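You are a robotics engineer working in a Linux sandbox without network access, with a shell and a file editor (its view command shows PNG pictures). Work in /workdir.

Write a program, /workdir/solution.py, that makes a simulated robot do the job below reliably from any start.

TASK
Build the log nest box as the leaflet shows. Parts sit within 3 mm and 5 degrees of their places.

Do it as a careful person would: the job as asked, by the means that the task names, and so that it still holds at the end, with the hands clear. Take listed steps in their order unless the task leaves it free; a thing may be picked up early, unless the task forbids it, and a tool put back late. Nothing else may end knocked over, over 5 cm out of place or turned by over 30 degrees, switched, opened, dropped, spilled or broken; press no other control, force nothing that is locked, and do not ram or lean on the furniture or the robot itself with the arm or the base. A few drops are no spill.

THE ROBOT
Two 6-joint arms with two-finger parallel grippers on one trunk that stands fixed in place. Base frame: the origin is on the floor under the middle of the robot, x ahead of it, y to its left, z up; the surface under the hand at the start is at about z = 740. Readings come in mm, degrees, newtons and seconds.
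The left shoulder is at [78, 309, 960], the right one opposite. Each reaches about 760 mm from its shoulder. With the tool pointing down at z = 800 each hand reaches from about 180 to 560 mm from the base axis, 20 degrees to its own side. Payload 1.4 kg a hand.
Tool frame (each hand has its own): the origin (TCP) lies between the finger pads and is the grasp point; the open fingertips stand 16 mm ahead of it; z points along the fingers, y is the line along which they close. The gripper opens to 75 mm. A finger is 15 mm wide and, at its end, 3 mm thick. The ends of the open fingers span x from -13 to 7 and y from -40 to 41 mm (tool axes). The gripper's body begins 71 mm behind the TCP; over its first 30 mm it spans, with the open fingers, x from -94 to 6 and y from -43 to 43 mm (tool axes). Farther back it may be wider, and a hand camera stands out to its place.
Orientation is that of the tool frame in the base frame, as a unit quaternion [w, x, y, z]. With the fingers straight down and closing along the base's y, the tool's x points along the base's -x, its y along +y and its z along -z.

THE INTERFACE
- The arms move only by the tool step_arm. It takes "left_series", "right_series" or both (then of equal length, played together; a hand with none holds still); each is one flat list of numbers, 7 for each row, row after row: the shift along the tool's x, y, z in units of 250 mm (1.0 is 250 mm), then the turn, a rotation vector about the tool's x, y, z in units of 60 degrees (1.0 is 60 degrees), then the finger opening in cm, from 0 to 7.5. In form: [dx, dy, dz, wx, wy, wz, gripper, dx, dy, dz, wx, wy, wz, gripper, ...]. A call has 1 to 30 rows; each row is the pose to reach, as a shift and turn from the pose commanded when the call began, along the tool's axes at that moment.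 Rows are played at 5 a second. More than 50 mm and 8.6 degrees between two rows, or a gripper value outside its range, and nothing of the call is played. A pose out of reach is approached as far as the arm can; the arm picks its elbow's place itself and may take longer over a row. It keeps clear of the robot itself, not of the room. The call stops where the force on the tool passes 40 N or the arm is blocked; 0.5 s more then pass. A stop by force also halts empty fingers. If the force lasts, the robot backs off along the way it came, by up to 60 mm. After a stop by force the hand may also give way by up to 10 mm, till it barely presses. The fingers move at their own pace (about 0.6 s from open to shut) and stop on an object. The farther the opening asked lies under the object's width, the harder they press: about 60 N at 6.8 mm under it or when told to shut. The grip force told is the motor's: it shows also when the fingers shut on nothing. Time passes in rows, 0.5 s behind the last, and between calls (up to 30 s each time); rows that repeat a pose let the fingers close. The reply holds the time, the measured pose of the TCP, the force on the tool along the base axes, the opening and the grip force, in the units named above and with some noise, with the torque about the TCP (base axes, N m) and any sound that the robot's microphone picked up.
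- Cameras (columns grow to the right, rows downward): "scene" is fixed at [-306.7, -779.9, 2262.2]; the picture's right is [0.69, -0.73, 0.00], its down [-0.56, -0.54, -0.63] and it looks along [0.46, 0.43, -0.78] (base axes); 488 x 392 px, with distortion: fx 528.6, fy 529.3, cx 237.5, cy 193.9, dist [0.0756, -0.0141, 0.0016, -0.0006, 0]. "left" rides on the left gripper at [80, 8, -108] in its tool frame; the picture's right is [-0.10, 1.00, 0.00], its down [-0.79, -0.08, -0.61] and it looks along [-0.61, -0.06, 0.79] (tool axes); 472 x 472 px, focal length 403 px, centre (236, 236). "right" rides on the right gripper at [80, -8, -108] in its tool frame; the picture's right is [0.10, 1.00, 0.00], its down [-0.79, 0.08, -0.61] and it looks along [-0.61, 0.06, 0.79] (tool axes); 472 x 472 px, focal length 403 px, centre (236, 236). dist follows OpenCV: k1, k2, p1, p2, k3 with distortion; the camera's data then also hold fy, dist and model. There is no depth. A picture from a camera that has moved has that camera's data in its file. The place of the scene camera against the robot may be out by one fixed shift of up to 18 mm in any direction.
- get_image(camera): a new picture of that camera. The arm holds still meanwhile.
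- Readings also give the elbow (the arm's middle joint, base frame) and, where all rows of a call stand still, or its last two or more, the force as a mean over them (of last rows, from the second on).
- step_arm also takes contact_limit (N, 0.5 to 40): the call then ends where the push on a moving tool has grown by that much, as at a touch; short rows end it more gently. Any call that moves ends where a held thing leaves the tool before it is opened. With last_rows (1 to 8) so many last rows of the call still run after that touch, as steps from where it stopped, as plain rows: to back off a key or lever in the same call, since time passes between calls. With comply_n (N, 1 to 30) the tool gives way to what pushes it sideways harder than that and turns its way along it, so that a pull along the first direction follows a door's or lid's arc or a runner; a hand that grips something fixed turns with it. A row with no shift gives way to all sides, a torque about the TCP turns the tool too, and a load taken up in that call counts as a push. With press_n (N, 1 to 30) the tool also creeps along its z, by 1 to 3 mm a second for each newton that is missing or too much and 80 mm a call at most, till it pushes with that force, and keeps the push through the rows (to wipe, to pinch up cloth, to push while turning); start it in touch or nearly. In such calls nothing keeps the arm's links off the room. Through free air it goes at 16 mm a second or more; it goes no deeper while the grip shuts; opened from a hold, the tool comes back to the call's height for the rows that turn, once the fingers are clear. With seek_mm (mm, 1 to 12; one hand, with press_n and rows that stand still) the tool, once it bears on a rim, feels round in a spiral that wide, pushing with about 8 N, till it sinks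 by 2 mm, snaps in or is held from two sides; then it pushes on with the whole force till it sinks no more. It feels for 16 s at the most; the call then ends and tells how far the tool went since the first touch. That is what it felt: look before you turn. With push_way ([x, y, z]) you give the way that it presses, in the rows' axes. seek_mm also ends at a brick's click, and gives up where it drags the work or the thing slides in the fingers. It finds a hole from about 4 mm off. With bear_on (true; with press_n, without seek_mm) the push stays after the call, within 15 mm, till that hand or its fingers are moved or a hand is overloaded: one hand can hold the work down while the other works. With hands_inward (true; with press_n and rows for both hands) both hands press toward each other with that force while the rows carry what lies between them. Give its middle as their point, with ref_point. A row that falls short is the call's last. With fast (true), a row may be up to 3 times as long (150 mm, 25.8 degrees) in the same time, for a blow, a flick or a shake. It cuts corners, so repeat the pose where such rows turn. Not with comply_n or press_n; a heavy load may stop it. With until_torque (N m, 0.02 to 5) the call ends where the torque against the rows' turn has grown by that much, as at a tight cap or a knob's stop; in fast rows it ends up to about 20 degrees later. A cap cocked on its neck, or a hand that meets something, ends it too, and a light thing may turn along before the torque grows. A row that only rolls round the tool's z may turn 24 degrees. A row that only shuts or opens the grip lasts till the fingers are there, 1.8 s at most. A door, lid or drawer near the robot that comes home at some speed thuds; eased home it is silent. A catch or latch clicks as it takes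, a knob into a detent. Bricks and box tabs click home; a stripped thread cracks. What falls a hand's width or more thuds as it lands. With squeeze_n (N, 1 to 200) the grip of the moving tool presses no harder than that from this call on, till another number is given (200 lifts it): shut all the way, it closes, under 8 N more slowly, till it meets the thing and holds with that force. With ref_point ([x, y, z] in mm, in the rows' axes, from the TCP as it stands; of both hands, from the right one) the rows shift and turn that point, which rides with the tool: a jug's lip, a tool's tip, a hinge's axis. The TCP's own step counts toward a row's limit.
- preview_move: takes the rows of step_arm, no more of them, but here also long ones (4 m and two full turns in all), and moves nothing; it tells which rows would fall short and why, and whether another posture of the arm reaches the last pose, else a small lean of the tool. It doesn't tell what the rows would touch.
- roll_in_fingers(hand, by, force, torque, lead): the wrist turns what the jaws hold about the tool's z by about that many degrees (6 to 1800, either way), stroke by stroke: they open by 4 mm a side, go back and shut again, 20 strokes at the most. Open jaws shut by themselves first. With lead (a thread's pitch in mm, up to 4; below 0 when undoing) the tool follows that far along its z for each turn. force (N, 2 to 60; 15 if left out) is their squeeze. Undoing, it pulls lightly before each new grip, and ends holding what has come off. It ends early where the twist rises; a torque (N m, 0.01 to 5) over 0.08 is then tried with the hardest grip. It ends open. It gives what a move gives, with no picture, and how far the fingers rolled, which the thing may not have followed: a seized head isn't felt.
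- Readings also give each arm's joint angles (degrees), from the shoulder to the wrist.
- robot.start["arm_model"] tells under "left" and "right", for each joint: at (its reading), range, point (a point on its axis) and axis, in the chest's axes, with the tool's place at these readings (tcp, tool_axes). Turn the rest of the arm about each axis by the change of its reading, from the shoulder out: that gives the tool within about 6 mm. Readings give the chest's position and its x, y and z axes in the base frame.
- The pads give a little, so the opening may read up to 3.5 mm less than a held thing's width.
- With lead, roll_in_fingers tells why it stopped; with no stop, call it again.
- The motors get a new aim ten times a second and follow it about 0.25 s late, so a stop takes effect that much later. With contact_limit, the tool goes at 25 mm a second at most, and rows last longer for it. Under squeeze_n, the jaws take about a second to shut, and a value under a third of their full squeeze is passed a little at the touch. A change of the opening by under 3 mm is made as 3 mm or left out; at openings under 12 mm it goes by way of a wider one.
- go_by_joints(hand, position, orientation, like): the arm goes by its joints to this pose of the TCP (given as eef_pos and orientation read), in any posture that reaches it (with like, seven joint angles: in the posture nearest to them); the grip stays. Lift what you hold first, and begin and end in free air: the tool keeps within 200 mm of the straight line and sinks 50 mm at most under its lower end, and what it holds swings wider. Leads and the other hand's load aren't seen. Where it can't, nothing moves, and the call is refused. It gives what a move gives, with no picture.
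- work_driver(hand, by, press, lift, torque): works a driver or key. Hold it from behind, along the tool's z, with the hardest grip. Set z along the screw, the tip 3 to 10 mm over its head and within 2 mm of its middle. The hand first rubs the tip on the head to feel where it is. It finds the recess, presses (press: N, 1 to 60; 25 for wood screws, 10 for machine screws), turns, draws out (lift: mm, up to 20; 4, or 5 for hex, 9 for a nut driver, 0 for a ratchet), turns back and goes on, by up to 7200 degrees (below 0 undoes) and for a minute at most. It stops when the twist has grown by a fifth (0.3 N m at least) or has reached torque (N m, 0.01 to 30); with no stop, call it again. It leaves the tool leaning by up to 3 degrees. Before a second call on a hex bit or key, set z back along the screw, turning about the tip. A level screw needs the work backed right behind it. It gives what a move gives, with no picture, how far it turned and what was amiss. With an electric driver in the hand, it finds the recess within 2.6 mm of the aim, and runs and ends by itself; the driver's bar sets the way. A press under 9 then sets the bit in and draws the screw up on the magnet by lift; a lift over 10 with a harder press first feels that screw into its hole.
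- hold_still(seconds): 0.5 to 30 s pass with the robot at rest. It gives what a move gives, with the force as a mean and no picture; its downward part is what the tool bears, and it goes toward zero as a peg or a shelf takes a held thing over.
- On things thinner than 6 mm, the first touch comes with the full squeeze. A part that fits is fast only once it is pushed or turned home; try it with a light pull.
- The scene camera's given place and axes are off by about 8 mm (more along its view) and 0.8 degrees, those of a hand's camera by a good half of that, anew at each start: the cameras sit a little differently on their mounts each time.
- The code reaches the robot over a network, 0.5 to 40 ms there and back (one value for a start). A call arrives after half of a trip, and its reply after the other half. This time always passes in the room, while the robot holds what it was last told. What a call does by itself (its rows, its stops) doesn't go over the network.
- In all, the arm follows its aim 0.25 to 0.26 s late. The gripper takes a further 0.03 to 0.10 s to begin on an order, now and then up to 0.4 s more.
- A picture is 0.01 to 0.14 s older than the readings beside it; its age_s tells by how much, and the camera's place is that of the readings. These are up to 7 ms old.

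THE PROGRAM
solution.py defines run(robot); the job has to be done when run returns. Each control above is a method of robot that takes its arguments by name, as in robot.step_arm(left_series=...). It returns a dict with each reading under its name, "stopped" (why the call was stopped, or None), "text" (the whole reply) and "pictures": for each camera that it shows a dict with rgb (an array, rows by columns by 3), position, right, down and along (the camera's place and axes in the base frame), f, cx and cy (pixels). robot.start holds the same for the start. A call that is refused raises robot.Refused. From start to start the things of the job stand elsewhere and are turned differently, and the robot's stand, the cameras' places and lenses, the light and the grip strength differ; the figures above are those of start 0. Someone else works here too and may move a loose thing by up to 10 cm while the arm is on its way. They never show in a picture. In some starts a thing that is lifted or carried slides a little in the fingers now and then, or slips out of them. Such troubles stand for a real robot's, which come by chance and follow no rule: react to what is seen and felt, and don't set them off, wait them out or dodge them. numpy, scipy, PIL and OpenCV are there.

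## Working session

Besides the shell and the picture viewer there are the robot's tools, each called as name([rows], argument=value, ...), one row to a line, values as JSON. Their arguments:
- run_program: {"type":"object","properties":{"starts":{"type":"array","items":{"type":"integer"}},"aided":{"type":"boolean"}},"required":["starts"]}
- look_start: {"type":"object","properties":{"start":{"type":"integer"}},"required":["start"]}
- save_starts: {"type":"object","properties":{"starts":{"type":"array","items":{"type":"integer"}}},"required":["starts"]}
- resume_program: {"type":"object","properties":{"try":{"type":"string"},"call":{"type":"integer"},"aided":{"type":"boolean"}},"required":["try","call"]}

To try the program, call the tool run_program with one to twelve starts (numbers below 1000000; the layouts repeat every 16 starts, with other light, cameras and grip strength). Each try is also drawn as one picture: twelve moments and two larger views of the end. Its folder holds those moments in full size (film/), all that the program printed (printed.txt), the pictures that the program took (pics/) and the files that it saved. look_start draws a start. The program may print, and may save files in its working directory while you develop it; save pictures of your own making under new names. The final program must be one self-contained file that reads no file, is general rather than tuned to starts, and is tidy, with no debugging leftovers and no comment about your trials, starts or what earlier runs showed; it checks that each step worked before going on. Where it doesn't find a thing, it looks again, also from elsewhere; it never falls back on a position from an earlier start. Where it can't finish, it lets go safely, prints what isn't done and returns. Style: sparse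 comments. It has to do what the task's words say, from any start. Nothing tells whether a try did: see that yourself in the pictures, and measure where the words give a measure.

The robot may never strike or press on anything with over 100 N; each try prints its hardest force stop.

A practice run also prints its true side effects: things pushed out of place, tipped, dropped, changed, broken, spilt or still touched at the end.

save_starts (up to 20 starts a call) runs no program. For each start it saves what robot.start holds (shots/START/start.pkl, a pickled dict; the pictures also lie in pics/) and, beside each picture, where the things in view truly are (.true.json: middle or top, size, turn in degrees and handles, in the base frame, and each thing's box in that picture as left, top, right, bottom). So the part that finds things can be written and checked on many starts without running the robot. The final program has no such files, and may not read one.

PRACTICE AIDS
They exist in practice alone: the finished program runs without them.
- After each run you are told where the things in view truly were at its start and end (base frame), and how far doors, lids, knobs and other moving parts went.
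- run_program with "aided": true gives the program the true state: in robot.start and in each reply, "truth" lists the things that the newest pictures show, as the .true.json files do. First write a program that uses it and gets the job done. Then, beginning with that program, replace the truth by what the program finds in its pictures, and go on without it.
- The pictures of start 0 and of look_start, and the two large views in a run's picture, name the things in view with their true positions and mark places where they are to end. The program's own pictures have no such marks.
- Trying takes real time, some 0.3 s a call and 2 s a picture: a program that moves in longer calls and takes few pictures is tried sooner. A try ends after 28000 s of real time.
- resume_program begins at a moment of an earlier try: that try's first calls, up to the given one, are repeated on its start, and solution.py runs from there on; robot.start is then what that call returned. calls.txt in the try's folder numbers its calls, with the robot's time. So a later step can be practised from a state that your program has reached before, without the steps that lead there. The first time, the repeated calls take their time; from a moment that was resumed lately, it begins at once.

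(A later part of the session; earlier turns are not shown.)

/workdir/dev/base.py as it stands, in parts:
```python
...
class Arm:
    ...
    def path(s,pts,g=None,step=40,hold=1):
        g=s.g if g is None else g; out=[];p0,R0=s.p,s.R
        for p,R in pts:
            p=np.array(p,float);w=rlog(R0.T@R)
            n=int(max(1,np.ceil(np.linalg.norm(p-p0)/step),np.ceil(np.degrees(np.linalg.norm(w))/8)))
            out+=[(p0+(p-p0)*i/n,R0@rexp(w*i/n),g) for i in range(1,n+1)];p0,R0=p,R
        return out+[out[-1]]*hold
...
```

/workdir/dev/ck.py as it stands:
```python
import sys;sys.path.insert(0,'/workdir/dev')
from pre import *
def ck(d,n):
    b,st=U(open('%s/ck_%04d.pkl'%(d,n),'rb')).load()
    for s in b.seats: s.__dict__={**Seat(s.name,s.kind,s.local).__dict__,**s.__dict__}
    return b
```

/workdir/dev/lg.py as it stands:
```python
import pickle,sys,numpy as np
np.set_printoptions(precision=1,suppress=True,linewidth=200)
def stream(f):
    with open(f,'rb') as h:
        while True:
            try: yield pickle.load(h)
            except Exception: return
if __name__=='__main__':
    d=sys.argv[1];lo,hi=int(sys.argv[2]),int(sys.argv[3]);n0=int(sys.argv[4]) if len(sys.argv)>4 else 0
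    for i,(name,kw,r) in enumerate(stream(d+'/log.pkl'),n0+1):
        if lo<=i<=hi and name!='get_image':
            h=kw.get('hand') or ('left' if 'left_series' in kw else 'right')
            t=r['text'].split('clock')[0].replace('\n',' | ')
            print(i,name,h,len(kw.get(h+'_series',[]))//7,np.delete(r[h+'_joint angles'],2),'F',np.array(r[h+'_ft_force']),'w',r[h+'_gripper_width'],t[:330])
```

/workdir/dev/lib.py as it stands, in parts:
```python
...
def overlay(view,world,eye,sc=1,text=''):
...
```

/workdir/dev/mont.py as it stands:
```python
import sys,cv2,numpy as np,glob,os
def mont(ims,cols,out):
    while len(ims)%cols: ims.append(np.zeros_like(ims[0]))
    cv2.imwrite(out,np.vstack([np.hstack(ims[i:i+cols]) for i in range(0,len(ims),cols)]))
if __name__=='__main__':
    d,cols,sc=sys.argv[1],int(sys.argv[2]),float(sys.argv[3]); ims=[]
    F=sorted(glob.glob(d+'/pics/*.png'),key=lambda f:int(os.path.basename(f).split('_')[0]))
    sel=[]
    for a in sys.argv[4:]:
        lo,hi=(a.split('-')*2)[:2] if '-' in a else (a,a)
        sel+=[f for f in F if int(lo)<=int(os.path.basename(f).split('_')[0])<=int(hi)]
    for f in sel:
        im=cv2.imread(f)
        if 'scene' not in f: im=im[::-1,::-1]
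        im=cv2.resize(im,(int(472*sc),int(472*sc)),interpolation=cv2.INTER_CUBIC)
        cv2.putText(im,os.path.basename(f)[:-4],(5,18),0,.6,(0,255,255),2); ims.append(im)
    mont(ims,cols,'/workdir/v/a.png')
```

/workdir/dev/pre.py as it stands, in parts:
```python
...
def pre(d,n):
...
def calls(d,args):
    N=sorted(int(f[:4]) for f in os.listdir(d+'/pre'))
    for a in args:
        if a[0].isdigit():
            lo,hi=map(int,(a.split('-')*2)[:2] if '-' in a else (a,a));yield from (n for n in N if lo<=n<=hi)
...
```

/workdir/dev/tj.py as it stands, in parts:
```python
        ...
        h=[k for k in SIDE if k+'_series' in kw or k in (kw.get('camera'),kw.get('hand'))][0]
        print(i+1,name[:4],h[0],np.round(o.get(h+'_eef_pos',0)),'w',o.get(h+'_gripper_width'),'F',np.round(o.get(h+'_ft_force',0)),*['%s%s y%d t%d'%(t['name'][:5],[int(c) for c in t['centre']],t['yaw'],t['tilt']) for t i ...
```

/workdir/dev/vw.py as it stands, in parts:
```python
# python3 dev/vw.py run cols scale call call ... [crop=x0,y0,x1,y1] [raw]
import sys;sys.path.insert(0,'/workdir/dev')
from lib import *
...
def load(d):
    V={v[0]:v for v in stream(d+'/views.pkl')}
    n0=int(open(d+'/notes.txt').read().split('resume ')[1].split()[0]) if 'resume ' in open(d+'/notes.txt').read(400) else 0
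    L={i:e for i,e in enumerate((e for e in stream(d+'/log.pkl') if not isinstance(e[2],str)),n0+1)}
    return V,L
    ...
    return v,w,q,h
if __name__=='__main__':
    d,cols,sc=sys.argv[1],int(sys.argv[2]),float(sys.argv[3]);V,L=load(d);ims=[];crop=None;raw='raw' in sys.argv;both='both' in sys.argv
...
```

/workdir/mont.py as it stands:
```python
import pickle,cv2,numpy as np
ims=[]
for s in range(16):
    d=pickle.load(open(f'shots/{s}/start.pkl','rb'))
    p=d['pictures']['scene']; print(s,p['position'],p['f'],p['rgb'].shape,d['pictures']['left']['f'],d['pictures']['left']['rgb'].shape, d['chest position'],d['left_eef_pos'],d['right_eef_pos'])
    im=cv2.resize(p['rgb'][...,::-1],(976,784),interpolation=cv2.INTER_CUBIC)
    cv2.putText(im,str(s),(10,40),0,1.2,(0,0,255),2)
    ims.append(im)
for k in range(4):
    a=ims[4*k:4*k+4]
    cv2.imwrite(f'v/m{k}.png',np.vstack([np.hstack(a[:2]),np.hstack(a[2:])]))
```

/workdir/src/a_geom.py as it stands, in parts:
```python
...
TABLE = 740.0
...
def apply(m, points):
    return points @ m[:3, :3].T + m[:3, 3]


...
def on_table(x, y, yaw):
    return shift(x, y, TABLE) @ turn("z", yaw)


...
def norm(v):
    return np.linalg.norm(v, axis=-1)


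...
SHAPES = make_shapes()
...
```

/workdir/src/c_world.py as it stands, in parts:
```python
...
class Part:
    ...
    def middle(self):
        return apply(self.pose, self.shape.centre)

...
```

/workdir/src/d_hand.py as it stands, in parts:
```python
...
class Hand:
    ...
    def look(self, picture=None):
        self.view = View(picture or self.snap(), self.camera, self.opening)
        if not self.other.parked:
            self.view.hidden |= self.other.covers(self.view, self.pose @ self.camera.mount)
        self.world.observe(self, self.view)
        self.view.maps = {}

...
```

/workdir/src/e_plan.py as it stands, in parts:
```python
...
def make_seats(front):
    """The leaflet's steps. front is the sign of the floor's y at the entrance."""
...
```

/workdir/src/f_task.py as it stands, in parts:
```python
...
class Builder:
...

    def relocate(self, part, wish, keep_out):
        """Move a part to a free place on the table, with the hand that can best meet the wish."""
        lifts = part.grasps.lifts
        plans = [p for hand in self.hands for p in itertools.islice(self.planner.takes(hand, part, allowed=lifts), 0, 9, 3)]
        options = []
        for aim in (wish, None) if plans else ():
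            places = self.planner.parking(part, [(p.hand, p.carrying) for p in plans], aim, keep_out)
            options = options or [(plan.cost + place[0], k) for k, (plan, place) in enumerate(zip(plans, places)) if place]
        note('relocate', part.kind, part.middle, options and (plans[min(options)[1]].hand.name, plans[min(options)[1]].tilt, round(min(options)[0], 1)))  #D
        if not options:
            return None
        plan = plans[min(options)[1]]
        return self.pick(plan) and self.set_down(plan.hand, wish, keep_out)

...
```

run_program(starts=[64,65,66,67,69,70,71,73,74,76,78,79], aided=true)

```text
start 64: the program ran to its end; ended at 1250 s after 735 calls; force stops 0; side effects: nest short3 on the floor; picture: runs/019_start64/film.png
truly, at the start (base frame, mm): nest box floor middle [591.0, 58.0, 755.0], turned 94.0 degrees; long log middle [373.0, 283.0, 754.0], turned -78.0 degrees; long log middle [428.0, 264.0, 754.0], turned -90.0 degrees; short log middle [576.0, -117.0, 754.0], turned -5.0 degrees; short log middle [443.0, -163.0, 754.0], turned -1.0 degrees; long log middle [488.0, 268.0, 754.0], turned -92.0 degrees; long log middle [530.0, 275.0, 754.0], turned -91.0 degrees; short log middle [501.0, -232.0, 754.0], turned -24.0 degrees; short log middle [467.0, -460.0, 754.0], turned 163.0 degrees; long log middle [583.0, 306.0, 754.0], turned -91.0 degrees; long log middle [754.0, 235.0, 754.0], turned 102.0 degrees; short log middle [459.0, -311.0, 754.0], turned 4.0 degrees; short log middle [454.0, -387.0, 754.0], turned 13.0 degrees; long log middle [661.0, 353.0, 754.0], turned -96.0 degrees; long log middle [360.0, 27.0, 754.0], turned -85.0 degrees; holed gable middle [453.0, 433.0, 772.0], turned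 28.0 degrees
truly, at the end (base frame, mm): nest box floor middle [442.0, 22.0, 755.0], turned 90.0 degrees; long log middle [442.0, 75.0, 770.0], turned 0.0 degrees; long log middle [459.0, 257.0, 754.0], turned -90.0 degrees; short log middle [380.0, 23.0, 784.0], turned 90.0 degrees; short log middle [504.0, 23.0, 784.0], turned 90.0 degrees; long log middle [488.0, 268.0, 754.0], turned -92.0 degrees; long log middle [442.0, -29.0, 770.0], turned 180.0 degrees; short log middle [505.0, 23.0, 812.0], turned 90.0 degrees; long log middle [442.0, -29.0, 798.0], turned -180.0 degrees; long log middle [443.0, 75.0, 826.0], turned 180.0 degrees; short log middle [381.0, 23.0, 812.0], turned 90.0 degrees; short log middle [505.0, 22.0, 840.0], turned 90.0 degrees; long log middle [443.0, -29.0, 826.0], turned 180.0 degrees; long log middle [443.0, 75.0, 798.0], turned 0.0 degrees; holed gable middle [453.0, 433.0, 772.0], turned 28.0 degrees; plain gable middle [739.0, 483.0, 772.0], turned 110.0 degrees
Stopped: the short log 6 could not be seated.
Not done: short log 6, long log 7, long log 8, plain gable, holed gable, ridge log, roof.

start 65: the program ran to its end; ended at 564 s after 339 calls; force stops 0; side effects: none; picture: runs/019_start65/film.png
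truly, at the start (base frame, mm): nest box floor middle [555.0, -40.0, 755.0], turned -88.0 degrees; long log middle [314.0, 244.0, 754.0], turned -109.0 degrees; long log middle [385.0, 201.0, 754.0], turned -96.0 degrees; short log middle [361.0, -130.0, 754.0], turned 3.0 degrees; short log middle [473.0, -192.0, 754.0], turned -20.0 degrees; long log middle [438.0, 220.0, 754.0], turned -91.0 degrees; long log middle [490.0, 205.0, 754.0], turned -87.0 degrees; short log middle [411.0, -269.0, 754.0], turned -1.0 degrees; short log middle [446.0, -348.0, 754.0], turned -9.0 degrees; long log middle [539.0, 204.0, 754.0], turned -88.0 degrees; long log middle [596.0, 252.0, 754.0], turned -96.0 degrees; short log middle [324.0, -424.0, 754.0], turned -103.0 degrees; short log middle [575.0, -513.0, 754.0], turned 168.0 degrees; long log middle [653.0, 187.0, 754.0], turned 93.0 degrees; long log middle [305.0, 47.0, 754.0], turned -96.0 degrees; holed gable middle [351.0, 443.0, 772.0], turned -127.0 degrees
truly, at the end (base frame, mm): nest box floor middle [431.0, -10.0, 755.0], turned -92.0 degrees; long log middle [292.0, 251.0, 749.0], turned -109.0 degrees; long log middle [430.0, -62.0, 770.0], turned 178.0 degrees; short log middle [433.0, -509.0, 754.0], turned -46.0 degrees; short log middle [493.0, -12.0, 784.0], turned 88.0 degrees; long log middle [467.0, 77.0, 781.0], turned -82.0 degrees; long log middle [433.0, 42.0, 770.0], turned 178.0 degrees; short log middle [369.0, -8.0, 784.0], turned 88.0 degrees; short log middle [446.0, -348.0, 754.0], turned -9.0 degrees; long log middle [596.0, 252.0, 754.0], turned -96.0 degrees; short log middle [324.0, -424.0, 754.0], turned -103.0 degrees; short log middle [575.0, -513.0, 754.0], turned 168.0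 degrees; long log middle [653.0, 187.0, 754.0], turned 93.0 degrees; long log middle [459.0, 419.0, 754.0], turned 29.0 degrees; holed gable middle [351.0, 443.0, 772.0], turned -127.0 degrees; plain gable middle [569.0, 401.0, 772.0], turned -150.0 degrees
Stopped: the long log 3 could not be seated.
Not done: long log 3, long log 4, short log 3, short log 4, long log 5, long log 6, short log 5, short log 6, long log 7, long log 8, plain gable, holed gable, ridge log, roof.

start 66: the program ran to its end; ended at 1284 s after 723 calls; force stops 0; side effects: none; picture: runs/019_start66/film.png
truly, at the start (base frame, mm): nest box floor middle [523.0, -124.0, 755.0], turned 168.0 degrees; long log middle [510.0, 271.0, 754.0], turned 171.0 degrees; long log middle [316.0, 169.0, 754.0], turned -73.0 degrees; short log middle [384.0, -182.0, 754.0], turned 98.0 degrees; short log middle [345.0, -297.0, 754.0], turned 7.0 degrees; long log middle [390.0, 222.0, 754.0], turned -86.0 degrees; long log middle [437.0, 93.0, 754.0], turned -93.0 degrees; short log middle [363.0, -355.0, 754.0], turned -172.0 degrees; short log middle [358.0, -433.0, 754.0], turned 0.0 degrees; long log middle [662.0, 123.0, 754.0], turned 100.0 degrees; long log middle [511.0, 144.0, 754.0], turned 100.0 degrees; short log middle [467.0, -586.0, 754.0], turned -91.0 degrees; short log middle [358.0, -528.0, 754.0], turned -22.0 degrees; long log middle [595.0, 140.0, 754.0], turned -92.0 degrees; long log middle [275.0, -66.0, 754.0], turned -71.0 degrees; holed gable middle [399.0, 404.0, 772.0], turned -23.0 degrees
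truly, at the end (base frame, mm): nest box floor middle [375.0, 4.0, 755.0], turned -179.0 degrees; long log middle [428.0, 4.0, 798.0], turned 90.0 degrees; long log middle [428.0, 4.0, 825.0], turned -90.0 degrees; short log middle [376.0, -59.0, 839.0], turned 1.0 degrees; short log middle [376.0, -58.0, 784.0], turned 1.0 degrees; long log middle [323.0, 3.0, 770.0], turned -89.0 degrees; long log middle [324.0, 3.0, 825.0], turned -90.0 degrees; short log middle [375.0, 66.0, 784.0], turned -179.0 degrees; short log middle [377.0, -59.0, 812.0], turned 0.0 degrees; long log middle [324.0, 3.0, 853.0], turned 91.0 degrees; long log middle [427.0, 4.0, 770.0], turned 90.0 degrees; short log middle [375.0, 65.0, 839.0], turned 0.0 degrees; short log middle [376.0, 66.0, 812.0], turned 0.0 degrees; long log middle [428.0, 4.0, 853.0], turned -89.0 degrees; long log middle [324.0, 4.0, 798.0], turned -90.0 degrees; holed gable middle [375.0, 66.0, 885.0], turned 1.0 degrees
The nest box is built.

start 67: the program ran to its end; ended at 460 s after 273 calls; force stops 1, the hardest at 40 N; side effects: none; picture: runs/019_start67/film.png
truly, at the start (base frame, mm): nest box floor middle [455.0, 78.0, 755.0], turned -90.0 degrees; long log middle [281.0, 296.0, 754.0], turned -76.0 degrees; long log middle [586.0, 275.0, 754.0], turned 89.0 degrees; short log middle [358.0, -67.0, 754.0], turned -16.0 degrees; short log middle [325.0, -304.0, 754.0], turned 5.0 degrees; long log middle [313.0, 609.0, 754.0], turned 69.0 degrees; long log middle [411.0, 332.0, 754.0], turned -111.0 degrees; short log middle [348.0, -157.0, 754.0], turned 8.0 degrees; short log middle [362.0, -218.0, 754.0], turned -2.0 degrees; long log middle [486.0, 279.0, 754.0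], turned 95.0 degrees; long log middle [547.0, 307.0, 754.0], turned -93.0 degrees; short log middle [338.0, -260.0, 754.0], turned 1.0 degrees; short log middle [453.0, -407.0, 754.0], turned 24.0 degrees; long log middle [632.0, 264.0, 754.0], turned -85.0 degrees; long log middle [314.0, 65.0, 754.0], turned 91.0 degrees; holed gable middle [453.0, 539.0, 772.0], turned 115.0 degrees
truly, at the end (base frame, mm): nest box floor middle [400.0, 60.0, 755.0], turned -91.0 degrees; long log middle [402.0, 112.0, 770.0], turned -1.0 degrees; long log middle [402.0, 112.0, 798.0], turned -1.0 degrees; short log middle [351.0, -197.0, 754.0], turned 14.0 degrees; short log middle [325.0, -304.0, 754.0], turned 5.0 degrees; long log middle [313.0, 609.0, 754.0], turned 69.0 degrees; long log middle [399.0, 9.0, 798.0], turned 179.0 degrees; short log middle [463.0, 59.0, 784.0], turned 89.0 degrees; short log middle [339.0, 62.0, 784.0], turned 89.0 degrees; long log middle [400.0, 8.0, 770.0], turned -1.0 degrees; long log middle [547.0, 307.0, 754.0], turned -93.0 degrees; short log middle [434.0, -35.0, 792.0], turned 61.0 degrees; short log middle [453.0, -407.0, 754.0], turned 24.0 degrees; long log middle [632.0, 264.0, 754.0], turned -85.0 degrees; long log middle [378.0, -498.0, 754.0], turned -30.0 degrees; holed gable middle [453.0, 539.0, 772.0], turned 115.0 degrees
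Stopped: a part could not be set down.
Not done: short log 3, short log 4, long log 5, long log 6, short log 5, short log 6, long log 7, long log 8, plain gable, holed gable, ridge log, roof.

start 69: the program ran to its end; ended at 379 s after 237 calls; force stops 1, the hardest at 40 N; side effects: none; picture: runs/019_start69/film.png
truly, at the start (base frame, mm): nest box floor middle [480.0, 0.0, 755.0], turned -90.0 degrees; long log middle [290.0, 190.0, 754.0], turned -64.0 degrees; long log middle [383.0, 520.0, 754.0], turned -35.0 degrees; short log middle [449.0, -118.0, 754.0], turned 7.0 degrees; short log middle [336.0, -230.0, 754.0], turned 17.0 degrees; long log middle [381.0, 210.0, 754.0], turned -92.0 degrees; long log middle [422.0, 229.0, 754.0], turned -93.0 degrees; short log middle [526.0, -464.0, 754.0], turned 171.0 degrees; short log middle [365.0, -306.0, 754.0], turned 167.0 degrees; long log middle [462.0, 213.0, 754.0], turned 89.0 degrees; long log middle [535.0, 219.0, 754.0], turned -80.0 degrees; short log middle [338.0, -360.0, 754.0], turned 1.0 degrees; short log middle [328.0, -523.0, 754.0], turned 102.0 degrees; long log middle [615.0, 151.0, 754.0], turned -97.0 degrees; long log middle [271.0, -88.0, 754.0], turned -104.0 degrees; holed gable middle [350.0, 384.0, 772.0], turned -24.0 degrees
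truly, at the end (base frame, mm): nest box floor middle [404.0, -12.0, 755.0], turned -95.0 degrees; long log middle [290.0, 190.0, 754.0], turned -64.0 degrees; long log middle [383.0, 520.0, 754.0], turned -35.0 degrees; short log middle [464.0, -128.0, 774.0], turned 95.0 degrees; short log middle [461.0, -10.0, 801.0], turned 80.0 degrees; long log middle [381.0, 210.0, 754.0], turned -92.0 degrees; long log middle [422.0, 229.0, 754.0], turned -93.0 degrees; short log middle [526.0, -464.0, 754.0], turned 171.0 degrees; short log middle [365.0, -306.0, 754.0], turned 167.0 degrees; long log middle [408.0, 40.0, 770.0], turned -5.0 degrees; long log middle [535.0, 219.0, 754.0], turned -80.0 degrees; short log middle [338.0, -360.0, 754.0], turned 1.0 degrees; short log middle [328.0, -523.0, 754.0], turned 102.0 degrees; long log middle [615.0, 151.0, 754.0], turned -97.0 degrees; long log middle [400.0, -64.0, 774.0], turned 175.0 degrees; holed gable middle [350.0, 384.0, 772.0], turned -24.0 degrees
Stopped: a part could not be set down.
Not done: short log 2, long log 3, long log 4, short log 3, short log 4, long log 5, long log 6, short log 5, short log 6, long log 7, long log 8, plain gable, holed gable, ridge log, roof.

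start 70: the program ran to its end; ended at 1561 s after 845 calls; force stops 0; side effects: none; picture: runs/019_start70/film.png
truly, at the start (base frame, mm): nest box floor middle [471.0, -122.0, 755.0], turned -79.0 degrees; long log middle [218.0, 166.0, 754.0], turned -92.0 degrees; long log middle [266.0, 173.0, 754.0], turned -96.0 degrees; short log middle [292.0, -254.0, 754.0], turned 4.0 degrees; short log middle [341.0, -343.0, 754.0], turned -19.0 degrees; long log middle [321.0, 118.0, 754.0], turned -86.0 degrees; long log middle [370.0, 172.0, 754.0], turned -95.0 degrees; short log middle [279.0, -640.0, 754.0], turned 31.0 degrees; short log middle [312.0, -408.0, 754.0], turned -1.0 degrees; long log middle [451.0, 91.0, 754.0], turned -100.0 degrees; long log middle [522.0, 189.0, 754.0], turned -101.0 degrees; short log middle [259.0, -460.0, 754.0], turned -174.0 degrees; short log middle [269.0, -511.0, 754.0], turned -6.0 degrees; long log middle [584.0, 126.0, 754.0], turned -88.0 degrees; long log middle [230.0, -116.0, 754.0], turned -78.0 degrees; holed gable middle [269.0, 358.0, 772.0], turned -28.0 degrees
truly, at the end (base frame, mm): 
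Stopped: the long log 6 could not be seated.
Not done: long log 6, short log 5, short log 6, long log 7, long log 8, plain gable, holed gable, ridge log, roof.

start 71: the program ran to its end; ended at 1290 s after 773 calls; force stops 0; side effects: none; picture: runs/019_start71/film.png
truly, at the start (base frame, mm): nest box floor middle [616.0, -115.0, 755.0], turned -96.0 degrees; long log middle [388.0, 144.0, 754.0], turned -99.0 degrees; long log middle [417.0, 397.0, 754.0], turned 34.0 degrees; short log middle [440.0, -318.0, 754.0], turned -127.0 degrees; short log middle [402.0, -212.0, 754.0], turned -2.0 degrees; long log middle [330.0, 190.0, 754.0], turned -91.0 degrees; long log middle [478.0, 160.0, 754.0], turned -66.0 degrees; short log middle [485.0, -655.0, 754.0], turned 128.0 degrees; short log middle [434.0, -415.0, 754.0], turned -6.0 degrees; long log middle [566.0, 138.0, 754.0], turned -92.0 degrees; long log middle [627.0, 140.0, 754.0], turned -88.0 degrees; short log middle [413.0, -457.0, 754.0], turned 0.0 degrees; short log middle [527.0, -510.0, 754.0], turned 0.0 degrees; long log middle [684.0, 103.0, 754.0], turned -89.0 degrees; long log middle [378.0, -54.0, 754.0], turned -83.0 degrees; holed gable middle [606.0, 319.0, 772.0], turned -163.0 degrees
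truly, at the end (base frame, mm): nest box floor middle [437.0, -47.0, 755.0], turned -91.0 degrees; long log middle [439.0, 5.0, 826.0], turned 179.0 degrees; long log middle [438.0, -99.0, 826.0], turned -1.0 degrees; short log middle [376.0, -46.0, 784.0], turned -91.0 degrees; short log middle [500.0, -47.0, 784.0], turned 89.0 degrees; long log middle [437.0, -99.0, 798.0], turned 179.0 degrees; long log middle [437.0, -99.0, 770.0], turned -1.0 degrees; short log middle [501.0, -48.0, 840.0], turned -91.0 degrees; short log middle [500.0, -48.0, 812.0], turned 89.0 degrees; long log middle [438.0, 5.0, 770.0], turned -1.0 degrees; long log middle [627.0, 140.0, 754.0], turned -88.0 degrees; short log middle [376.0, -46.0, 812.0], turned 89.0 degrees; short log middle [575.0, -56.0, 788.0], turned 20.0 degrees; long log middle [684.0, 103.0, 754.0], turned -89.0 degrees; long log middle [439.0, 5.0, 798.0], turned 179.0 degrees; holed gable middle [606.0, 319.0, 772.0], turned -163.0 degrees
Stopped: the short log 6 could not be seated.
Not done: short log 6, long log 7, long log 8, plain gable, holed gable, ridge log, roof.

start 73: the program ran to its end; ended at 1302 s after 745 calls; force stops 2, the hardest at 40 N; side effects: nest short0 on the floor; picture: runs/019_start73/film.png
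truly, at the start (base frame, mm): nest box floor middle [451.0, -80.0, 755.0], turned -93.0 degrees; long log middle [283.0, 145.0, 754.0], turned -95.0 degrees; long log middle [424.0, 60.0, 754.0], turned 1.0 degrees; short log middle [198.0, 159.0, 754.0], turned 89.0 degrees; short log middle [289.0, -260.0, 754.0], turned -2.0 degrees; long log middle [328.0, 199.0, 754.0], turned -91.0 degrees; long log middle [384.0, 225.0, 754.0], turned -89.0 degrees; short log middle [284.0, -304.0, 754.0], turned -6.0 degrees; short log middle [315.0, -428.0, 754.0], turned -165.0 degrees; long log middle [430.0, 175.0, 754.0], turned -89.0 degrees; long log middle [611.0, 37.0, 754.0], turned 88.0 degrees; short log middle [379.0, -512.0, 754.0], turned -163.0 degrees; short log middle [286.0, -359.0, 754.0], turned -7.0 degrees; long log middle [557.0, 124.0, 754.0], turned 102.0 degrees; long log middle [233.0, -75.0, 754.0], turned -91.0 degrees; holed gable middle [307.0, 428.0, 772.0], turned -157.0 degrees
truly, at the end (base frame, mm): nest box floor middle [408.0, -33.0, 755.0], turned -91.0 degrees; long log middle [406.0, -85.0, 798.0], turned 179.0 degrees; long log middle [389.0, 397.0, 754.0], turned 29.0 degrees; long log middle [408.0, 19.0, 826.0], turned -1.0 degrees; long log middle [406.0, -85.0, 826.0], turned -1.0 degrees; short log middle [345.0, -31.0, 812.0], turned 89.0 degrees; long log middle [407.0, -85.0, 770.0], turned -1.0 degrees; short log middle [469.0, -34.0, 840.0], turned 89.0 degrees; long log middle [408.0, 19.0, 798.0], turned 179.0 degrees; long log middle [409.0, 19.0, 770.0], turned 179.0 degrees; holed gable middle [307.0, 428.0, 772.0], turned -157.0 degrees; plain gable middle [497.0, 378.0, 772.0], turned -124.0 degrees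; red ridge beam middle [267.0, -610.0, 749.0], turned 119.0 degrees; green roof middle [555.0, -352.0, 783.0], turned 178.0 degrees
Stopped: the short log 6 could not be seated.
Not done: short log 6, long log 7, long log 8, plain gable, holed gable, ridge log, roof.

start 74: the program ran to its end; ended at 1340 s after 771 calls; force stops 0; side effects: none; picture: runs/019_start74/film.png
truly, at the start (base frame, mm): nest box floor middle [480.0, -50.0, 755.0], turned -90.0 degrees; long log middle [289.0, 194.0, 754.0], turned -90.0 degrees; long log middle [327.0, 170.0, 754.0], turned -92.0 degrees; short log middle [338.0, -169.0, 754.0], turned -85.0 degrees; short log middle [649.0, -19.0, 754.0], turned -79.0 degrees; long log middle [372.0, 142.0, 754.0], turned -95.0 degrees; long log middle [418.0, 165.0, 754.0], turned -89.0 degrees; short log middle [349.0, -305.0, 754.0], turned 0.0 degrees; short log middle [385.0, -352.0, 754.0], turned -2.0 degrees; long log middle [472.0, 143.0, 754.0], turned -85.0 degrees; long log middle [547.0, 186.0, 754.0], turned -101.0 degrees; short log middle [381.0, -407.0, 754.0], turned -14.0 degrees; short log middle [364.0, -522.0, 754.0], turned 123.0 degrees; long log middle [597.0, 254.0, 754.0], turned -89.0 degrees; long log middle [276.0, -115.0, 754.0], turned -88.0 degrees; holed gable middle [463.0, 367.0, 772.0], turned 103.0 degrees
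truly, at the end (base frame, mm): nest box floor middle [393.0, -59.0, 755.0], turned -90.0 degrees; long log middle [289.0, 194.0, 754.0], turned -90.0 degrees; long log middle [394.0, -7.0, 826.0], turned 0.0 degrees; short log middle [365.0, -78.0, 825.0], turned -90.0 degrees; short log middle [456.0, -59.0, 840.0], turned -90.0 degrees; long log middle [394.0, -7.0, 770.0], turned 0.0 degrees; long log middle [393.0, -111.0, 798.0], turned 0.0 degrees; short log middle [331.0, -59.0, 784.0], turned 89.0 degrees; long log middle [394.0, -7.0, 798.0], turned 180.0 degrees; long log middle [393.0, -111.0, 826.0], turned 0.0 degrees; short log middle [455.0, -59.0, 812.0], turned 90.0 degrees; short log middle [331.0, -59.0, 812.0], turned -90.0 degrees; long log middle [597.0, 254.0, 754.0], turned -89.0 degrees; long log middle [393.0, -111.0, 770.0], turned 180.0 degrees; holed gable middle [463.0, 367.0, 772.0], turned 103.0 degrees; plain gable middle [591.0, 391.0, 772.0], turned 165.0 degrees
Stopped: the short log 6 could not be seated.
Not done: short log 6, long log 7, long log 8, plain gable, holed gable, ridge log, roof.

start 76: the program ran to its end; ended at 1322 s after 735 calls; force stops 0; side effects: none; picture: runs/019_start76/film.png
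truly, at the start (base frame, mm): nest box floor middle [656.0, -115.0, 755.0], turned 96.0 degrees; long log middle [327.0, 242.0, 754.0], turned 86.0 degrees; long log middle [384.0, 153.0, 754.0], turned -88.0 degrees; short log middle [405.0, -206.0, 754.0], turned 1.0 degrees; short log middle [397.0, -257.0, 754.0], turned -5.0 degrees; long log middle [433.0, 183.0, 754.0], turned -84.0 degrees; long log middle [488.0, 141.0, 754.0], turned -94.0 degrees; short log middle [409.0, -304.0, 754.0], turned -1.0 degrees; short log middle [493.0, -436.0, 754.0], turned 78.0 degrees; long log middle [569.0, 341.0, 754.0], turned 144.0 degrees; long log middle [594.0, 172.0, 754.0], turned -140.0 degrees; short log middle [364.0, -376.0, 754.0], turned -22.0 degrees; short log middle [364.0, -504.0, 754.0], turned 136.0 degrees; long log middle [491.0, -85.0, 754.0], turned 111.0 degrees; long log middle [332.0, -53.0, 754.0], turned -86.0 degrees; holed gable middle [409.0, 373.0, 772.0], turned 96.0 degrees
truly, at the end (base frame, mm): nest box floor middle [407.0, -32.0, 755.0], turned 89.0 degrees; long log middle [422.0, 566.0, 754.0], turned 29.0 degrees; short log middle [469.0, -33.0, 784.0], turned 88.0 degrees; long log middle [406.0, -84.0, 770.0], turned -1.0 degrees; long log middle [408.0, 21.0, 798.0], turned -1.0 degrees; long log middle [409.0, 20.0, 770.0], turned 179.0 degrees; short log middle [395.0, -159.0, 759.0], turned 49.0 degrees; long log middle [386.0, -613.0, 754.0], turned -46.0 degrees; long log middle [408.0, 20.0, 826.0], turned -2.0 degrees; holed gable middle [409.0, 373.0, 772.0], turned 96.0 degrees; plain gable middle [529.0, 472.0, 772.0], turned 19.0 degrees; red ridge beam middle [397.0, -471.0, 749.0], turned 134.0 degrees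; green roof middle [655.0, -348.0, 783.0], turned 19.0 degrees
Stopped: the short log 6 could not be seated.
Not done: short log 6, long log 7, long log 8, plain gable, holed gable, ridge log, roof.

start 78: the program ran to its end; ended at 1113 s after 659 calls; force stops 0; side effects: none; picture: runs/019_start78/film.png
truly, at the start (base frame, mm): nest box floor middle [430.0, 100.0, 755.0], turned -90.0 degrees; long log middle [301.0, 441.0, 754.0], turned -180.0 degrees; long log middle [242.0, 326.0, 754.0], turned -104.0 degrees; short log middle [403.0, -15.0, 754.0], turned -3.0 degrees; short log middle [277.0, -107.0, 754.0], turned -11.0 degrees; long log middle [299.0, 308.0, 754.0], turned -92.0 degrees; long log middle [375.0, 329.0, 754.0], turned -90.0 degrees; short log middle [316.0, -165.0, 754.0], turned 8.0 degrees; short log middle [275.0, -211.0, 754.0], turned -180.0 degrees; long log middle [433.0, 291.0, 754.0], turned 82.0 degrees; long log middle [373.0, 519.0, 754.0], turned 7.0 degrees; short log middle [332.0, -313.0, 754.0], turned 29.0 degrees; short log middle [306.0, -58.0, 754.0], turned 179.0 degrees; long log middle [527.0, 321.0, 754.0], turned -122.0 degrees; long log middle [209.0, 78.0, 754.0], turned -93.0 degrees; holed gable middle [221.0, 543.0, 772.0], turned 62.0 degrees
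truly, at the end (base frame, mm): nest box floor middle [388.0, 63.0, 755.0], turned -90.0 degrees; long log middle [389.0, 12.0, 853.0], turned -180.0 degrees; long log middle [389.0, 11.0, 825.0], turned -180.0 degrees; short log middle [326.0, 63.0, 812.0], turned 91.0 degrees; short log middle [326.0, 63.0, 784.0], turned -90.0 degrees; long log middle [387.0, 115.0, 770.0], turned -180.0 degrees; long log middle [388.0, 11.0, 798.0], turned -180.0 degrees; short log middle [450.0, 64.0, 784.0], turned 90.0 degrees; short log middle [326.0, 63.0, 839.0], turned -90.0 degrees; long log middle [388.0, 11.0, 770.0], turned 0.0 degrees; long log middle [388.0, 115.0, 825.0], turned 0.0 degrees; short log middle [450.0, 64.0, 812.0], turned 91.0 degrees; short log middle [450.0, 63.0, 839.0], turned -90.0 degrees; long log middle [388.0, 115.0, 798.0], turned -180.0 degrees; long log middle [388.0, 116.0, 853.0], turned 0.0 degrees; holed gable middle [326.0, 63.0, 885.0], turned -90.0 degrees
The nest box is built.

start 79: the program ran to its end; ended at 978 s after 570 calls; force stops 0; side effects: none; picture: runs/019_start79/film.png
truly, at the start (base frame, mm): nest box floor middle [567.0, 91.0, 755.0], turned -84.0 degrees; long log middle [358.0, 354.0, 754.0], turned -96.0 degrees; long log middle [417.0, 294.0, 754.0], turned -81.0 degrees; short log middle [417.0, -55.0, 754.0], turned -6.0 degrees; short log middle [437.0, -116.0, 754.0], turned -8.0 degrees; long log middle [479.0, 328.0, 754.0], turned -85.0 degrees; long log middle [531.0, 299.0, 754.0], turned -97.0 degrees; short log middle [452.0, -211.0, 754.0], turned 4.0 degrees; short log middle [440.0, -405.0, 754.0], turned -148.0 degrees; long log middle [619.0, 333.0,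 754.0], turned -78.0 degrees; long log middle [729.0, 118.0, 754.0], turned 87.0 degrees; short log middle [453.0, -260.0, 754.0], turned 6.0 degrees; short log middle [473.0, -319.0, 754.0], turned 9.0 degrees; long log middle [725.0, 328.0, 754.0], turned -85.0 degrees; long log middle [364.0, 67.0, 754.0], turned -84.0 degrees; holed gable middle [439.0, 500.0, 772.0], turned 162.0 degrees
truly, at the end (base frame, mm): nest box floor middle [448.0, 50.0, 755.0], turned -89.0 degrees; long log middle [447.0, 102.0, 798.0], turned -179.0 degrees; long log middle [449.0, -2.0, 825.0], turned 1.0 degrees; short log middle [386.0, 49.0, 839.0], turned 91.0 degrees; short log middle [510.0, 52.0, 784.0], turned -89.0 degrees; long log middle [448.0, -2.0, 798.0], turned 1.0 degrees; long log middle [447.0, 103.0, 770.0], turned -179.0 degrees; short log middle [386.0, 49.0, 784.0], turned 91.0 degrees; short log middle [510.0, 50.0, 839.0], turned -89.0 degrees; long log middle [448.0, 102.0, 825.0], turned 1.0 degrees; long log middle [447.0, 102.0, 853.0], turned -179.0 degrees; short log middle [510.0, 51.0, 812.0], turned 90.0 degrees; short log middle [386.0, 49.0, 812.0], turned 90.0 degrees; long log middle [449.0, -2.0, 853.0], turned 1.0 degrees; long log middle [449.0, -1.0, 770.0], turned -179.0 degrees; holed gable middle [386.0, 49.0, 885.0], turned 91.0 degrees
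The nest box is built.
```

```bash
cd /workdir; cat > dev/inj.py <<'E'
# each injected drop: where the part truly came to rest, and what followed
import sys,re;sys.path.insert(0,'/workdir/dev')
from vw import *
K={'long log':'long','short log':'short','holed gable':'gable','plain gable':'gable','red ridge beam':'ridge'}
S=make_seats(1)
def odd(o):
    T=o.get('truth',[]);f=[t for t in T if t['name']=='nest box floor']
    if not f: return None
    F=on_table(*f[0]['centre'][:2],f[0]['yaw']);R=[]
    for t in T:
        k=K.get(t['name'])
        if not k or any(s.kind==k and norm(np.array(t['centre'])-apply(F@s.local,SHAPES[k].centre))<5 for s in S): continue
        if abs(t['centre'][2]-TABLE-SHAPES[k].size[2]/2)>1.5 or norm(np.subtract(t['centre'],f[0]['centre'])[:2])<130: R.append('%s%s y%d t%d'%(k,[int(c) for c in t['centre']],t['yaw'],t['tilt']))
    return R
if __name__=='__main__':
  for d in sys.argv[1:]:
    L=[{k:v for k,v in o.items() if k=='truth'} for _,_,o in stream(d+'/log.pkl')];N=[l.rstrip() for l in open(d+'/notes.txt')]
    print(d[5:])
    for i,l in enumerate(N):
        if 'INJECT' in l:
            n=int(l.split()[0]);name=' '.join(l.split()[2:-2]);ev=[]
            for m in N[i+1:]:
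                w=m.split()
                if len(w)<2 or not w[0].isdigit(): continue
                if w[1]=='---' and name not in m or w[1]=='INJECT': break
                c={'search':'s','relocate':'R' if not m.endswith('[]') else 'r','stand':'U','hover':'H','STOP':'!','GiveUp:':'GIVEUP','DROPPED':'D','!':'?'}.get(w[1],'')
                ev.append(c)
            print('  ',n,name,l.split()[-1],odd(L[n+6]),re.sub(r'(.)\1{2,}',lambda m:m[1]+str(len(m[0])),''.join(ev))[:70],w[0])
E
python3 dev/inj.py runs/019* | cut -c1-230
```

```text
019_start64
   343 short log 6 52 ['short[720, 254, 9] y129 t90'] Ds175GIVEUP 735
019_start65
   79 long log 1 41 ['long[443, -19, 784] y-172 t0'] DsRsH 115
   171 long log 3 20 ['long[440, -47, 808] y-23 t5'] Ds10HGIVEUP 339
019_start66
   300 short log 5 87 ['short[312, -129, 749] y10 t90'] Ds10HsURU 379
   387 short log 6 65 ['short[403, 177, 749] y-171 t90'] DssUH 432
   589 ridge log 76 [] Ds7U3H 695
019_start67
   208 short log 3 49 ['short[462, 8, 819] y89 t0'] Ds5Rs5H!GIVEUP 273
019_start69
   82 long log 1 99 [] DsH 101
   126 short log 1 65 ['short[470, -97, 775] y61 t63'] Ds10H!GIVEUP 237
019_start70
   141 short log 1 126 ['short[415, -153, 776] y90 t18'] DssRssH 181
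   300 long log 6 15 ['long[410, 15, 836] y-11 t4'] D?RRHH?RH??RRs5Rs5U 587
019_start71
   211 long log 4 88 ['long[392, 94, 749] y-20 t90'] DssUHr 256
   326 short log 5 38 ['short[545, -58, 800] y29 t47'] Ds10Hs180GIVEUP 773
019_start73
   201 short log 3 128 ['short[409, -137, 791] y-104 t32'] DssRsH 243
019_start74
   137 long log 3 92 ['long[355, 47, 749] y3 t90'] Ds3URUH 197
   298 short log 5 101 ['short[365, -78, 825] y-89 t55'] Ds10RHs150Rs30GIVEUP 770
019_start76
   233 short log 4 98 ['short[408, -143, 786] y53 t107'] Ds10H 273
019_start78
   155 short log 2 111 ['short[336, 169, 774] y-100 t61'] DssRsUH 218
   306 long log 6 52 [] DsH 325
   462 ridge log 44 [] Ds40Rs12UH 633
019_start79
   108 long log 2 19 ['long[439, 161, 764] y-44 t63'] DssRsUH 170
   330 short log 5 58 ['short[451, -93, 749] y-12 t90'] DssUH 387
```

```bash
cd /workdir && cat dev/pre.py | head -40; for s in 65:171 71:326 69:126; do d=runs/019_start${s%:*}; n=${s#*:}; ls $d/pre | sed 's/.z//' | awk -v n=$n '$1+0>n' | head -4 | tr '\n' ' '; echo; done
```

```text
# re-run single looks: python3 dev/pre.py run calls.. [show] [cols=4] [sc=1]
import sys;sys.path.insert(0,'/workdir/dev')
from lib import *
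import lib,zlib,io
Camera.cast=property(lambda s:s.__dict__['cast'] if 'cast' in s.__dict__ else s.cast_sum/s.cast_weight,lambda s,v:s.__dict__.__setitem__('cast',v))
class U(pickle.Unpickler):
    def persistent_load(s,i): return None if i=='robot' else SHAPES[i[6:]] if i.startswith('shape:') else getattr(lib,i[6:])
def pre(d,n):
    h,pic=U(io.BytesIO(zlib.decompress(open('%s/pre/%04d.z'%(d,n),'rb').read()))).load();pic['rgb']=cv2.imdecode(pic['rgb'],1)
    w=h.world;stale='inland' not in w.__dict__;w.__dict__={**World().__dict__,**w.__dict__}
    if stale:
        v=View(pic,h.camera,h.opening);v.eye=h.pose@h.camera.mount;w.note_table(v,np.ones(v.colour.shape,bool))
    for p in w.parts+w.leads:
        old='play' not in p.__dict__;p.__dict__={**Part(p.kind,p.local,90*p.__dict__.get('fallen',0)).__dict__,**p.__dict__}
        if old and p.parent is h: p.play=np.diag([5,.3,4,1,5,.7])**2
        if old and isinstance(p.parent,Part) and p.seat is None: p.play=np.diag([4,4,6,6,3,2.])**2
    return h,pic
def calls(d,args):
    N=sorted(int(f[:4]) for f in os.listdir(d+'/pre'))
    for a in args:
        if a[0].isdigit():
            lo,hi=map(int,(a.split('-')*2)[:2] if '-' in a else (a,a));yield from (n for n in N if lo<=n<=hi)
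if __name__=='__main__':
    d=sys.argv[1];ims=[];opt=dict(a.split('=') for a in sys.argv if '=' in a)
    for n in calls(d,sys.argv[2:]):
        h,pic=pre(d,n);w=h.world;lib.note=lambda *a:print('   ',*a);P={p:p.local for p in w.parts};t0=h.pose;t=time.time()
        h.look(pic);v=h.view
        print(n,'t %.1f q %.2f'%(time.time()-t,v.quality),'tool',to_twist(inv(t0)@h.pose).round(1),*['%s %s q%.2f'%(p.kind,to_twist(inv(P[p])@p.local).round(1),p.quality) for p in w.parts if p in P and p.play is not None],
              *['+%s%s'%(p.kind,p.middle[:2].round()) for p in w.parts if p not in P],*['-%s%s'%(p.kind,p.middle[:2].round()) for p in P if p not in w.parts])
        ims.append(overlay(v,w,v.eye,float(opt.get('sc',1)),'%d q%.2f'%(n,v.quality)))
    mont(ims,int(opt.get('cols',4)),'/workdir/v/a.png')
0176 0178 0180 0183 
0330 0333 0335 0337 
0130 0132 0134 0136 
```

```bash
cd /workdir && cat > dev/idn.py <<'E'
# identification on single looks: run:lo-hi ...
import sys;sys.path.insert(0,'/workdir/dev')
from ck import *
import lib;lib.note=lambda *a:None
ims=[];V='v' in sys.argv
for a in sys.argv[1:]:
    if ':' not in a: continue
    s,r=a.split(':');d='runs/019_start'+s if '/' not in s else s
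    for n in calls(d,[r]):
        h,pic=pre(d,n);w=h.world;k=list(w.parts);old=list(w.leads);lib.DBG=[];t=time.time();h.look(pic)
        f=lambda p:'%s%d%s'%(p.kind,p.roll,p.middle.round().astype(int))
        print(s[-2:],n,'%.1fs'%(time.time()-t),'NEW',*[f(p) for p in w.parts if p not in k],'| leads',*[f(p)+'L'*p.likely for p in w.leads if p not in old])
        if V:
            for e in lib.DBG: print('      ',e[0],np.round(e[1:7],2),e[7])
        v=h.view;w.parts+=[p for p in w.leads if p not in old];ims.append(overlay(v,w,v.eye,1,'%s:%d'%(s[-2:],n)))
mont(ims[:12],4,'/workdir/v/a.png')
E
python3 dev/idn.py 65:176-183 71:330-337 69:130-136 | cut -c1-200
```

```text
65 176 0.2s NEW | leads
65 178 1.9s NEW | leads
65 180 0.2s NEW | leads
65 183 0.2s NEW | leads
71 330 0.8s NEW | leads
71 333 0.6s NEW | leads
71 335 0.6s NEW | leads
71 337 0.1s NEW | leads
69 130 0.7s NEW | leads short90[478 -93 777]Traceback (most recent call last):
  File "/workdir/dev/idn.py", line 12, in <module>
    print(s[-2:],n,'%.1fs'%(time.time()-t),'NEW',*[f(p) for p in w.parts if p not in k],'| leads',*[f(p)+'L'*p.likely for p in w.leads if p not in old])
                                                                                                         ~~~^~~~~~~~~
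TypeError: can't multiply sequence by non-int of type 'numpy.bool'
```

View /workdir/v/a.png

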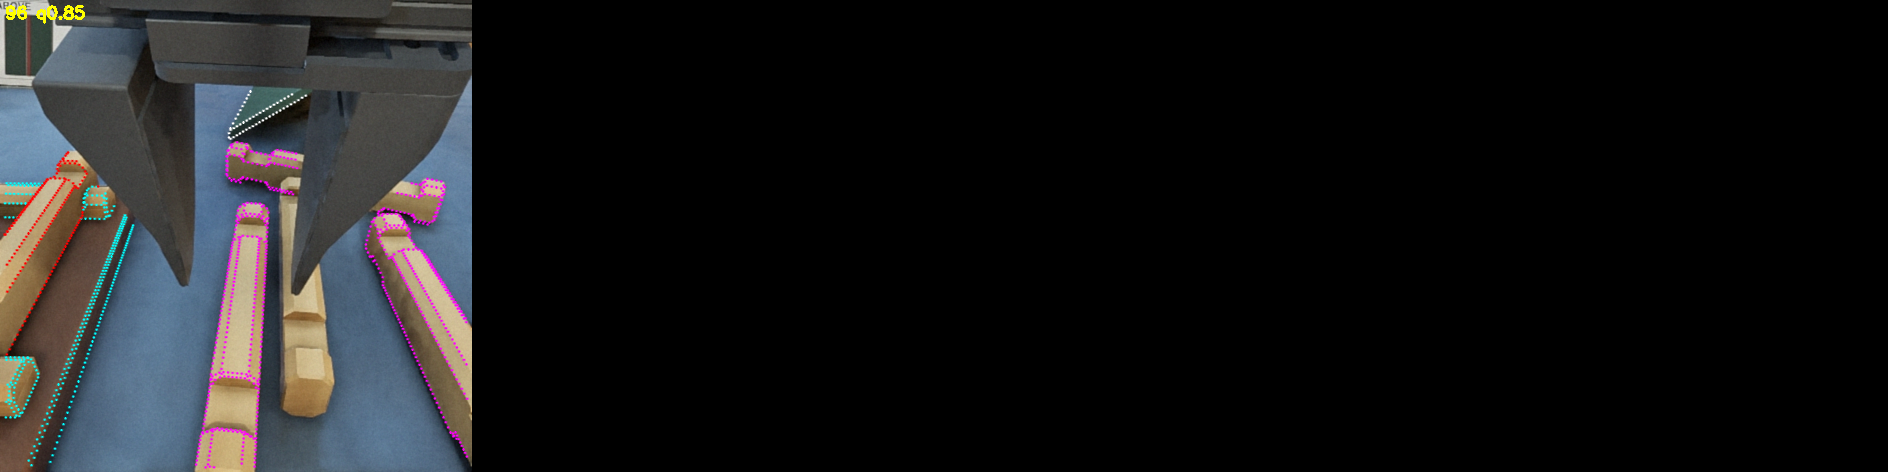

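```bash
cd /workdir && sed -i "s/'L'\*p.likely/'L'*int(p.likely)/" dev/idn.py && python3 dev/idn.py 65:176-183 71:330-337 69:130-136 v | cut -c1-200
```

```text
65 176 0.2s NEW | leads
65 178 1.9s NEW | leads
       long [  0.96   0.35  19.     0.33   0.03 -74.5 ] False
       long [  0.91   0.33  20.     0.31   0.31 -75.5 ] False
       short [  0.98   0.34  18.     0.35   0.09 -61.5 ] False
       short [  0.99   0.3   19.     0.33   0.17 -65.  ] False
       gable [   0.88    0.17    7.      0.07    0.5  -191.  ] False
       gable [  0.62   0.56  14.     0.32   0.31 -51.5 ] False
       long [   0.57    0.77    1.      0.02    0.2  -124.  ] False
       long [  0.62   0.68   5.     0.18   0.32 -45.  ] False
       short [  0.82   0.71   6.     0.14   0.28 -81.5 ] False
       short [  0.97   0.59  15.     0.45   0.48 -21.5 ] False
       gable [  0.98   0.74   8.     0.53   0.37 -14.  ] False
       gable [  0.88   0.67  20.     0.4    0.75 -39.  ] False
       long [   0.91    0.91   19.      0.15    0.37 -224.  ] False
       long [  0.66   0.97   0.     0.     0.35 -64.  ] False
       long [  0.57   0.82  37.     0.49   0.45 -45.  ] False
       long [  0.67   0.88  40.     0.59   0.47 -17.5 ] False
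       short [  0.68   0.79  37.     0.6    0.36 -22.  ] True
       short [  0.55   0.76  30.     0.52   0.52 -25.5 ] False
       gable [ 0.68  0.82 41.    0.71  0.42  3.5 ] False
       gable [  0.6    0.81  22.     0.33   0.36 -68.  ] False
       long [  0.65   0.9   25.     0.35   0.45 -74.  ] False
       long [  0.58   0.92  24.     0.29   0.54 -87.  ] False
       long [  0.97   0.57   1.     0.03   0.29 -66.  ] False
       short [  0.76   0.68   1.     0.03   0.18 -87.  ] False
       gable [  0.97   0.74   8.     0.53   0.37 -13.5 ] False
       gable [  0.62   0.78   8.     0.26   0.4  -38.5 ] False
       long [  0.76   0.96  12.     0.29   0.36 -67.  ] False
       long [  0.6    0.84   1.     0.03   0.29 -73.5 ] False
65 180 0.2s NEW | leads
65 183 0.2s NEW | leads
71 330 0.7s NEW | leads
       long [ 0.85  0.73 49.    0.78  0.44 18.  ] False
       long [  0.83   0.58  40.     0.62   0.26 -20.5 ] False
       short [ 0.83  0.72 49.    0.77  0.49 18.5 ] False
       short [ 0.92  0.68 43.    0.72  0.27 -2.5 ] False
       gable [  0.79   0.84  24.     0.57   0.5  -12.  ] False
       gable [  0.58   0.75  16.     0.39   0.82 -30.5 ] False
       short [  0.65   0.82  65.     0.55   1.   -39.  ] False
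       short [  0.91   0.42  25.     0.43   0.47 -42.  ] False
71 333 0.5s NEW | leads
       long [   0.96    0.26   90.      0.46    0.18 -164.  ] False
       long [   0.83    0.26   55.      0.35    0.38 -160.  ] False
       short [   0.98    0.22   45.      0.38    0.13 -151.  ] False
       short [   0.89    0.23   46.      0.34    0.3  -151.  ] False
       gable [  0.93   0.32  59.     0.52   0.07 -64.  ] False
       gable [   0.85    0.26   14.      0.16    0.23 -153.5 ] False
71 335 0.5s NEW | leads
       long [  0.65   0.55  55.     0.54   0.47 -41.  ] False
       long [  0.56   0.52  25.     0.36   0.41 -68.5 ] False
       short [  0.62   0.54  56.     0.53   0.45 -47.5 ] False
       short [  0.54   0.53  39.     0.39   0.52 -80.  ] False
       gable [  0.65   0.5  114.     0.63   0.4  -20.  ] False
       gable [  0.43   0.61  11.     0.17   0.62 -91.  ] False
71 337 0.1s NEW | leads
69 130 0.7s NEW | leads short90[478 -93 777]
       long [  0.85   0.61  34.     0.43   0.38 -69.  ] False
       long [  0.91   0.66  50.     0.44   0.51 -75.5 ] False
       short [  0.87   0.57  21.     0.36   0.32 -68.5 ] False
       short [  0.9    0.56  44.     0.42   0.43 -80.  ] False
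       gable [  0.94   0.69  33.     0.58   0.14 -32.5 ] False
       gable [  0.88   0.51  14.     0.26   0.41 -69.  ] False
       short [   0.95    0.48   42.      0.35    0.47 -117.5 ] False
       short [ 0.99  0.68 75.    0.8   0.7  56.  ] False
69 132 0.7s NEW | leads short90[480 -89 771]
       long [   0.74    0.61   10.      0.15    0.52 -102.  ] False
       long [  0.88   0.72  39.     0.38   0.49 -87.5 ] False
       short [   0.92    0.48   33.      0.33    0.29 -119.5 ] False
       short [  0.92   0.71  52.     0.55   0.25 -50.  ] False
       gable [   0.63    0.65   21.      0.22    0.24 -137.5 ] False
       gable [   0.42    0.82   11.      0.14    0.25 -140.  ] False
       short [   0.83    0.72   60.      0.43    0.31 -126.  ] False
       short [ 0.96  0.67 84.    0.6   0.74  6.  ] True
69 134 0.7s NEW | leads short0[479 -93 776]
       long [  0.87   0.69  49.     0.52   0.21 -78.5 ] False
       long [  0.87   0.65  55.     0.5    0.51 -54.5 ] False
       short [  0.99   0.6   51.     0.58   0.18 -57.5 ] False
       short [  0.95   0.65  60.     0.64   0.47 -10.5 ] False
       gable [  0.91   0.82  29.     0.39   0.36 -70.5 ] False
       gable [ 0.97  0.56 42.    0.67  0.5   0.  ] False
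       short [  0.99   0.82 119.     0.85   0.48  74.5 ] False
       short [ 0.98  0.74 91.    0.65  0.75 25.  ] True
69 136 0.6s NEW | leads
       long [  0.97   0.53  40.     0.53   0.43 -36.  ] False
       long [ 0.94  0.67 60.    0.79  0.61 36.  ] False
       short [  0.98   0.54  33.     0.52   0.31 -40.  ] False
       short [ 0.93  0.65 47.    0.64  0.52 -4.  ] False
       gable [  0.7    0.78  25.     0.39   0.48 -54.  ] False
       gable [  0.75   0.66  20.     0.33   0.39 -62.5 ] False
       short [ 0.92  0.66 51.    0.58  0.6  -9.  ] False
       short [ 0.97  0.71 75.    0.65  0.69 16.5 ] True
```

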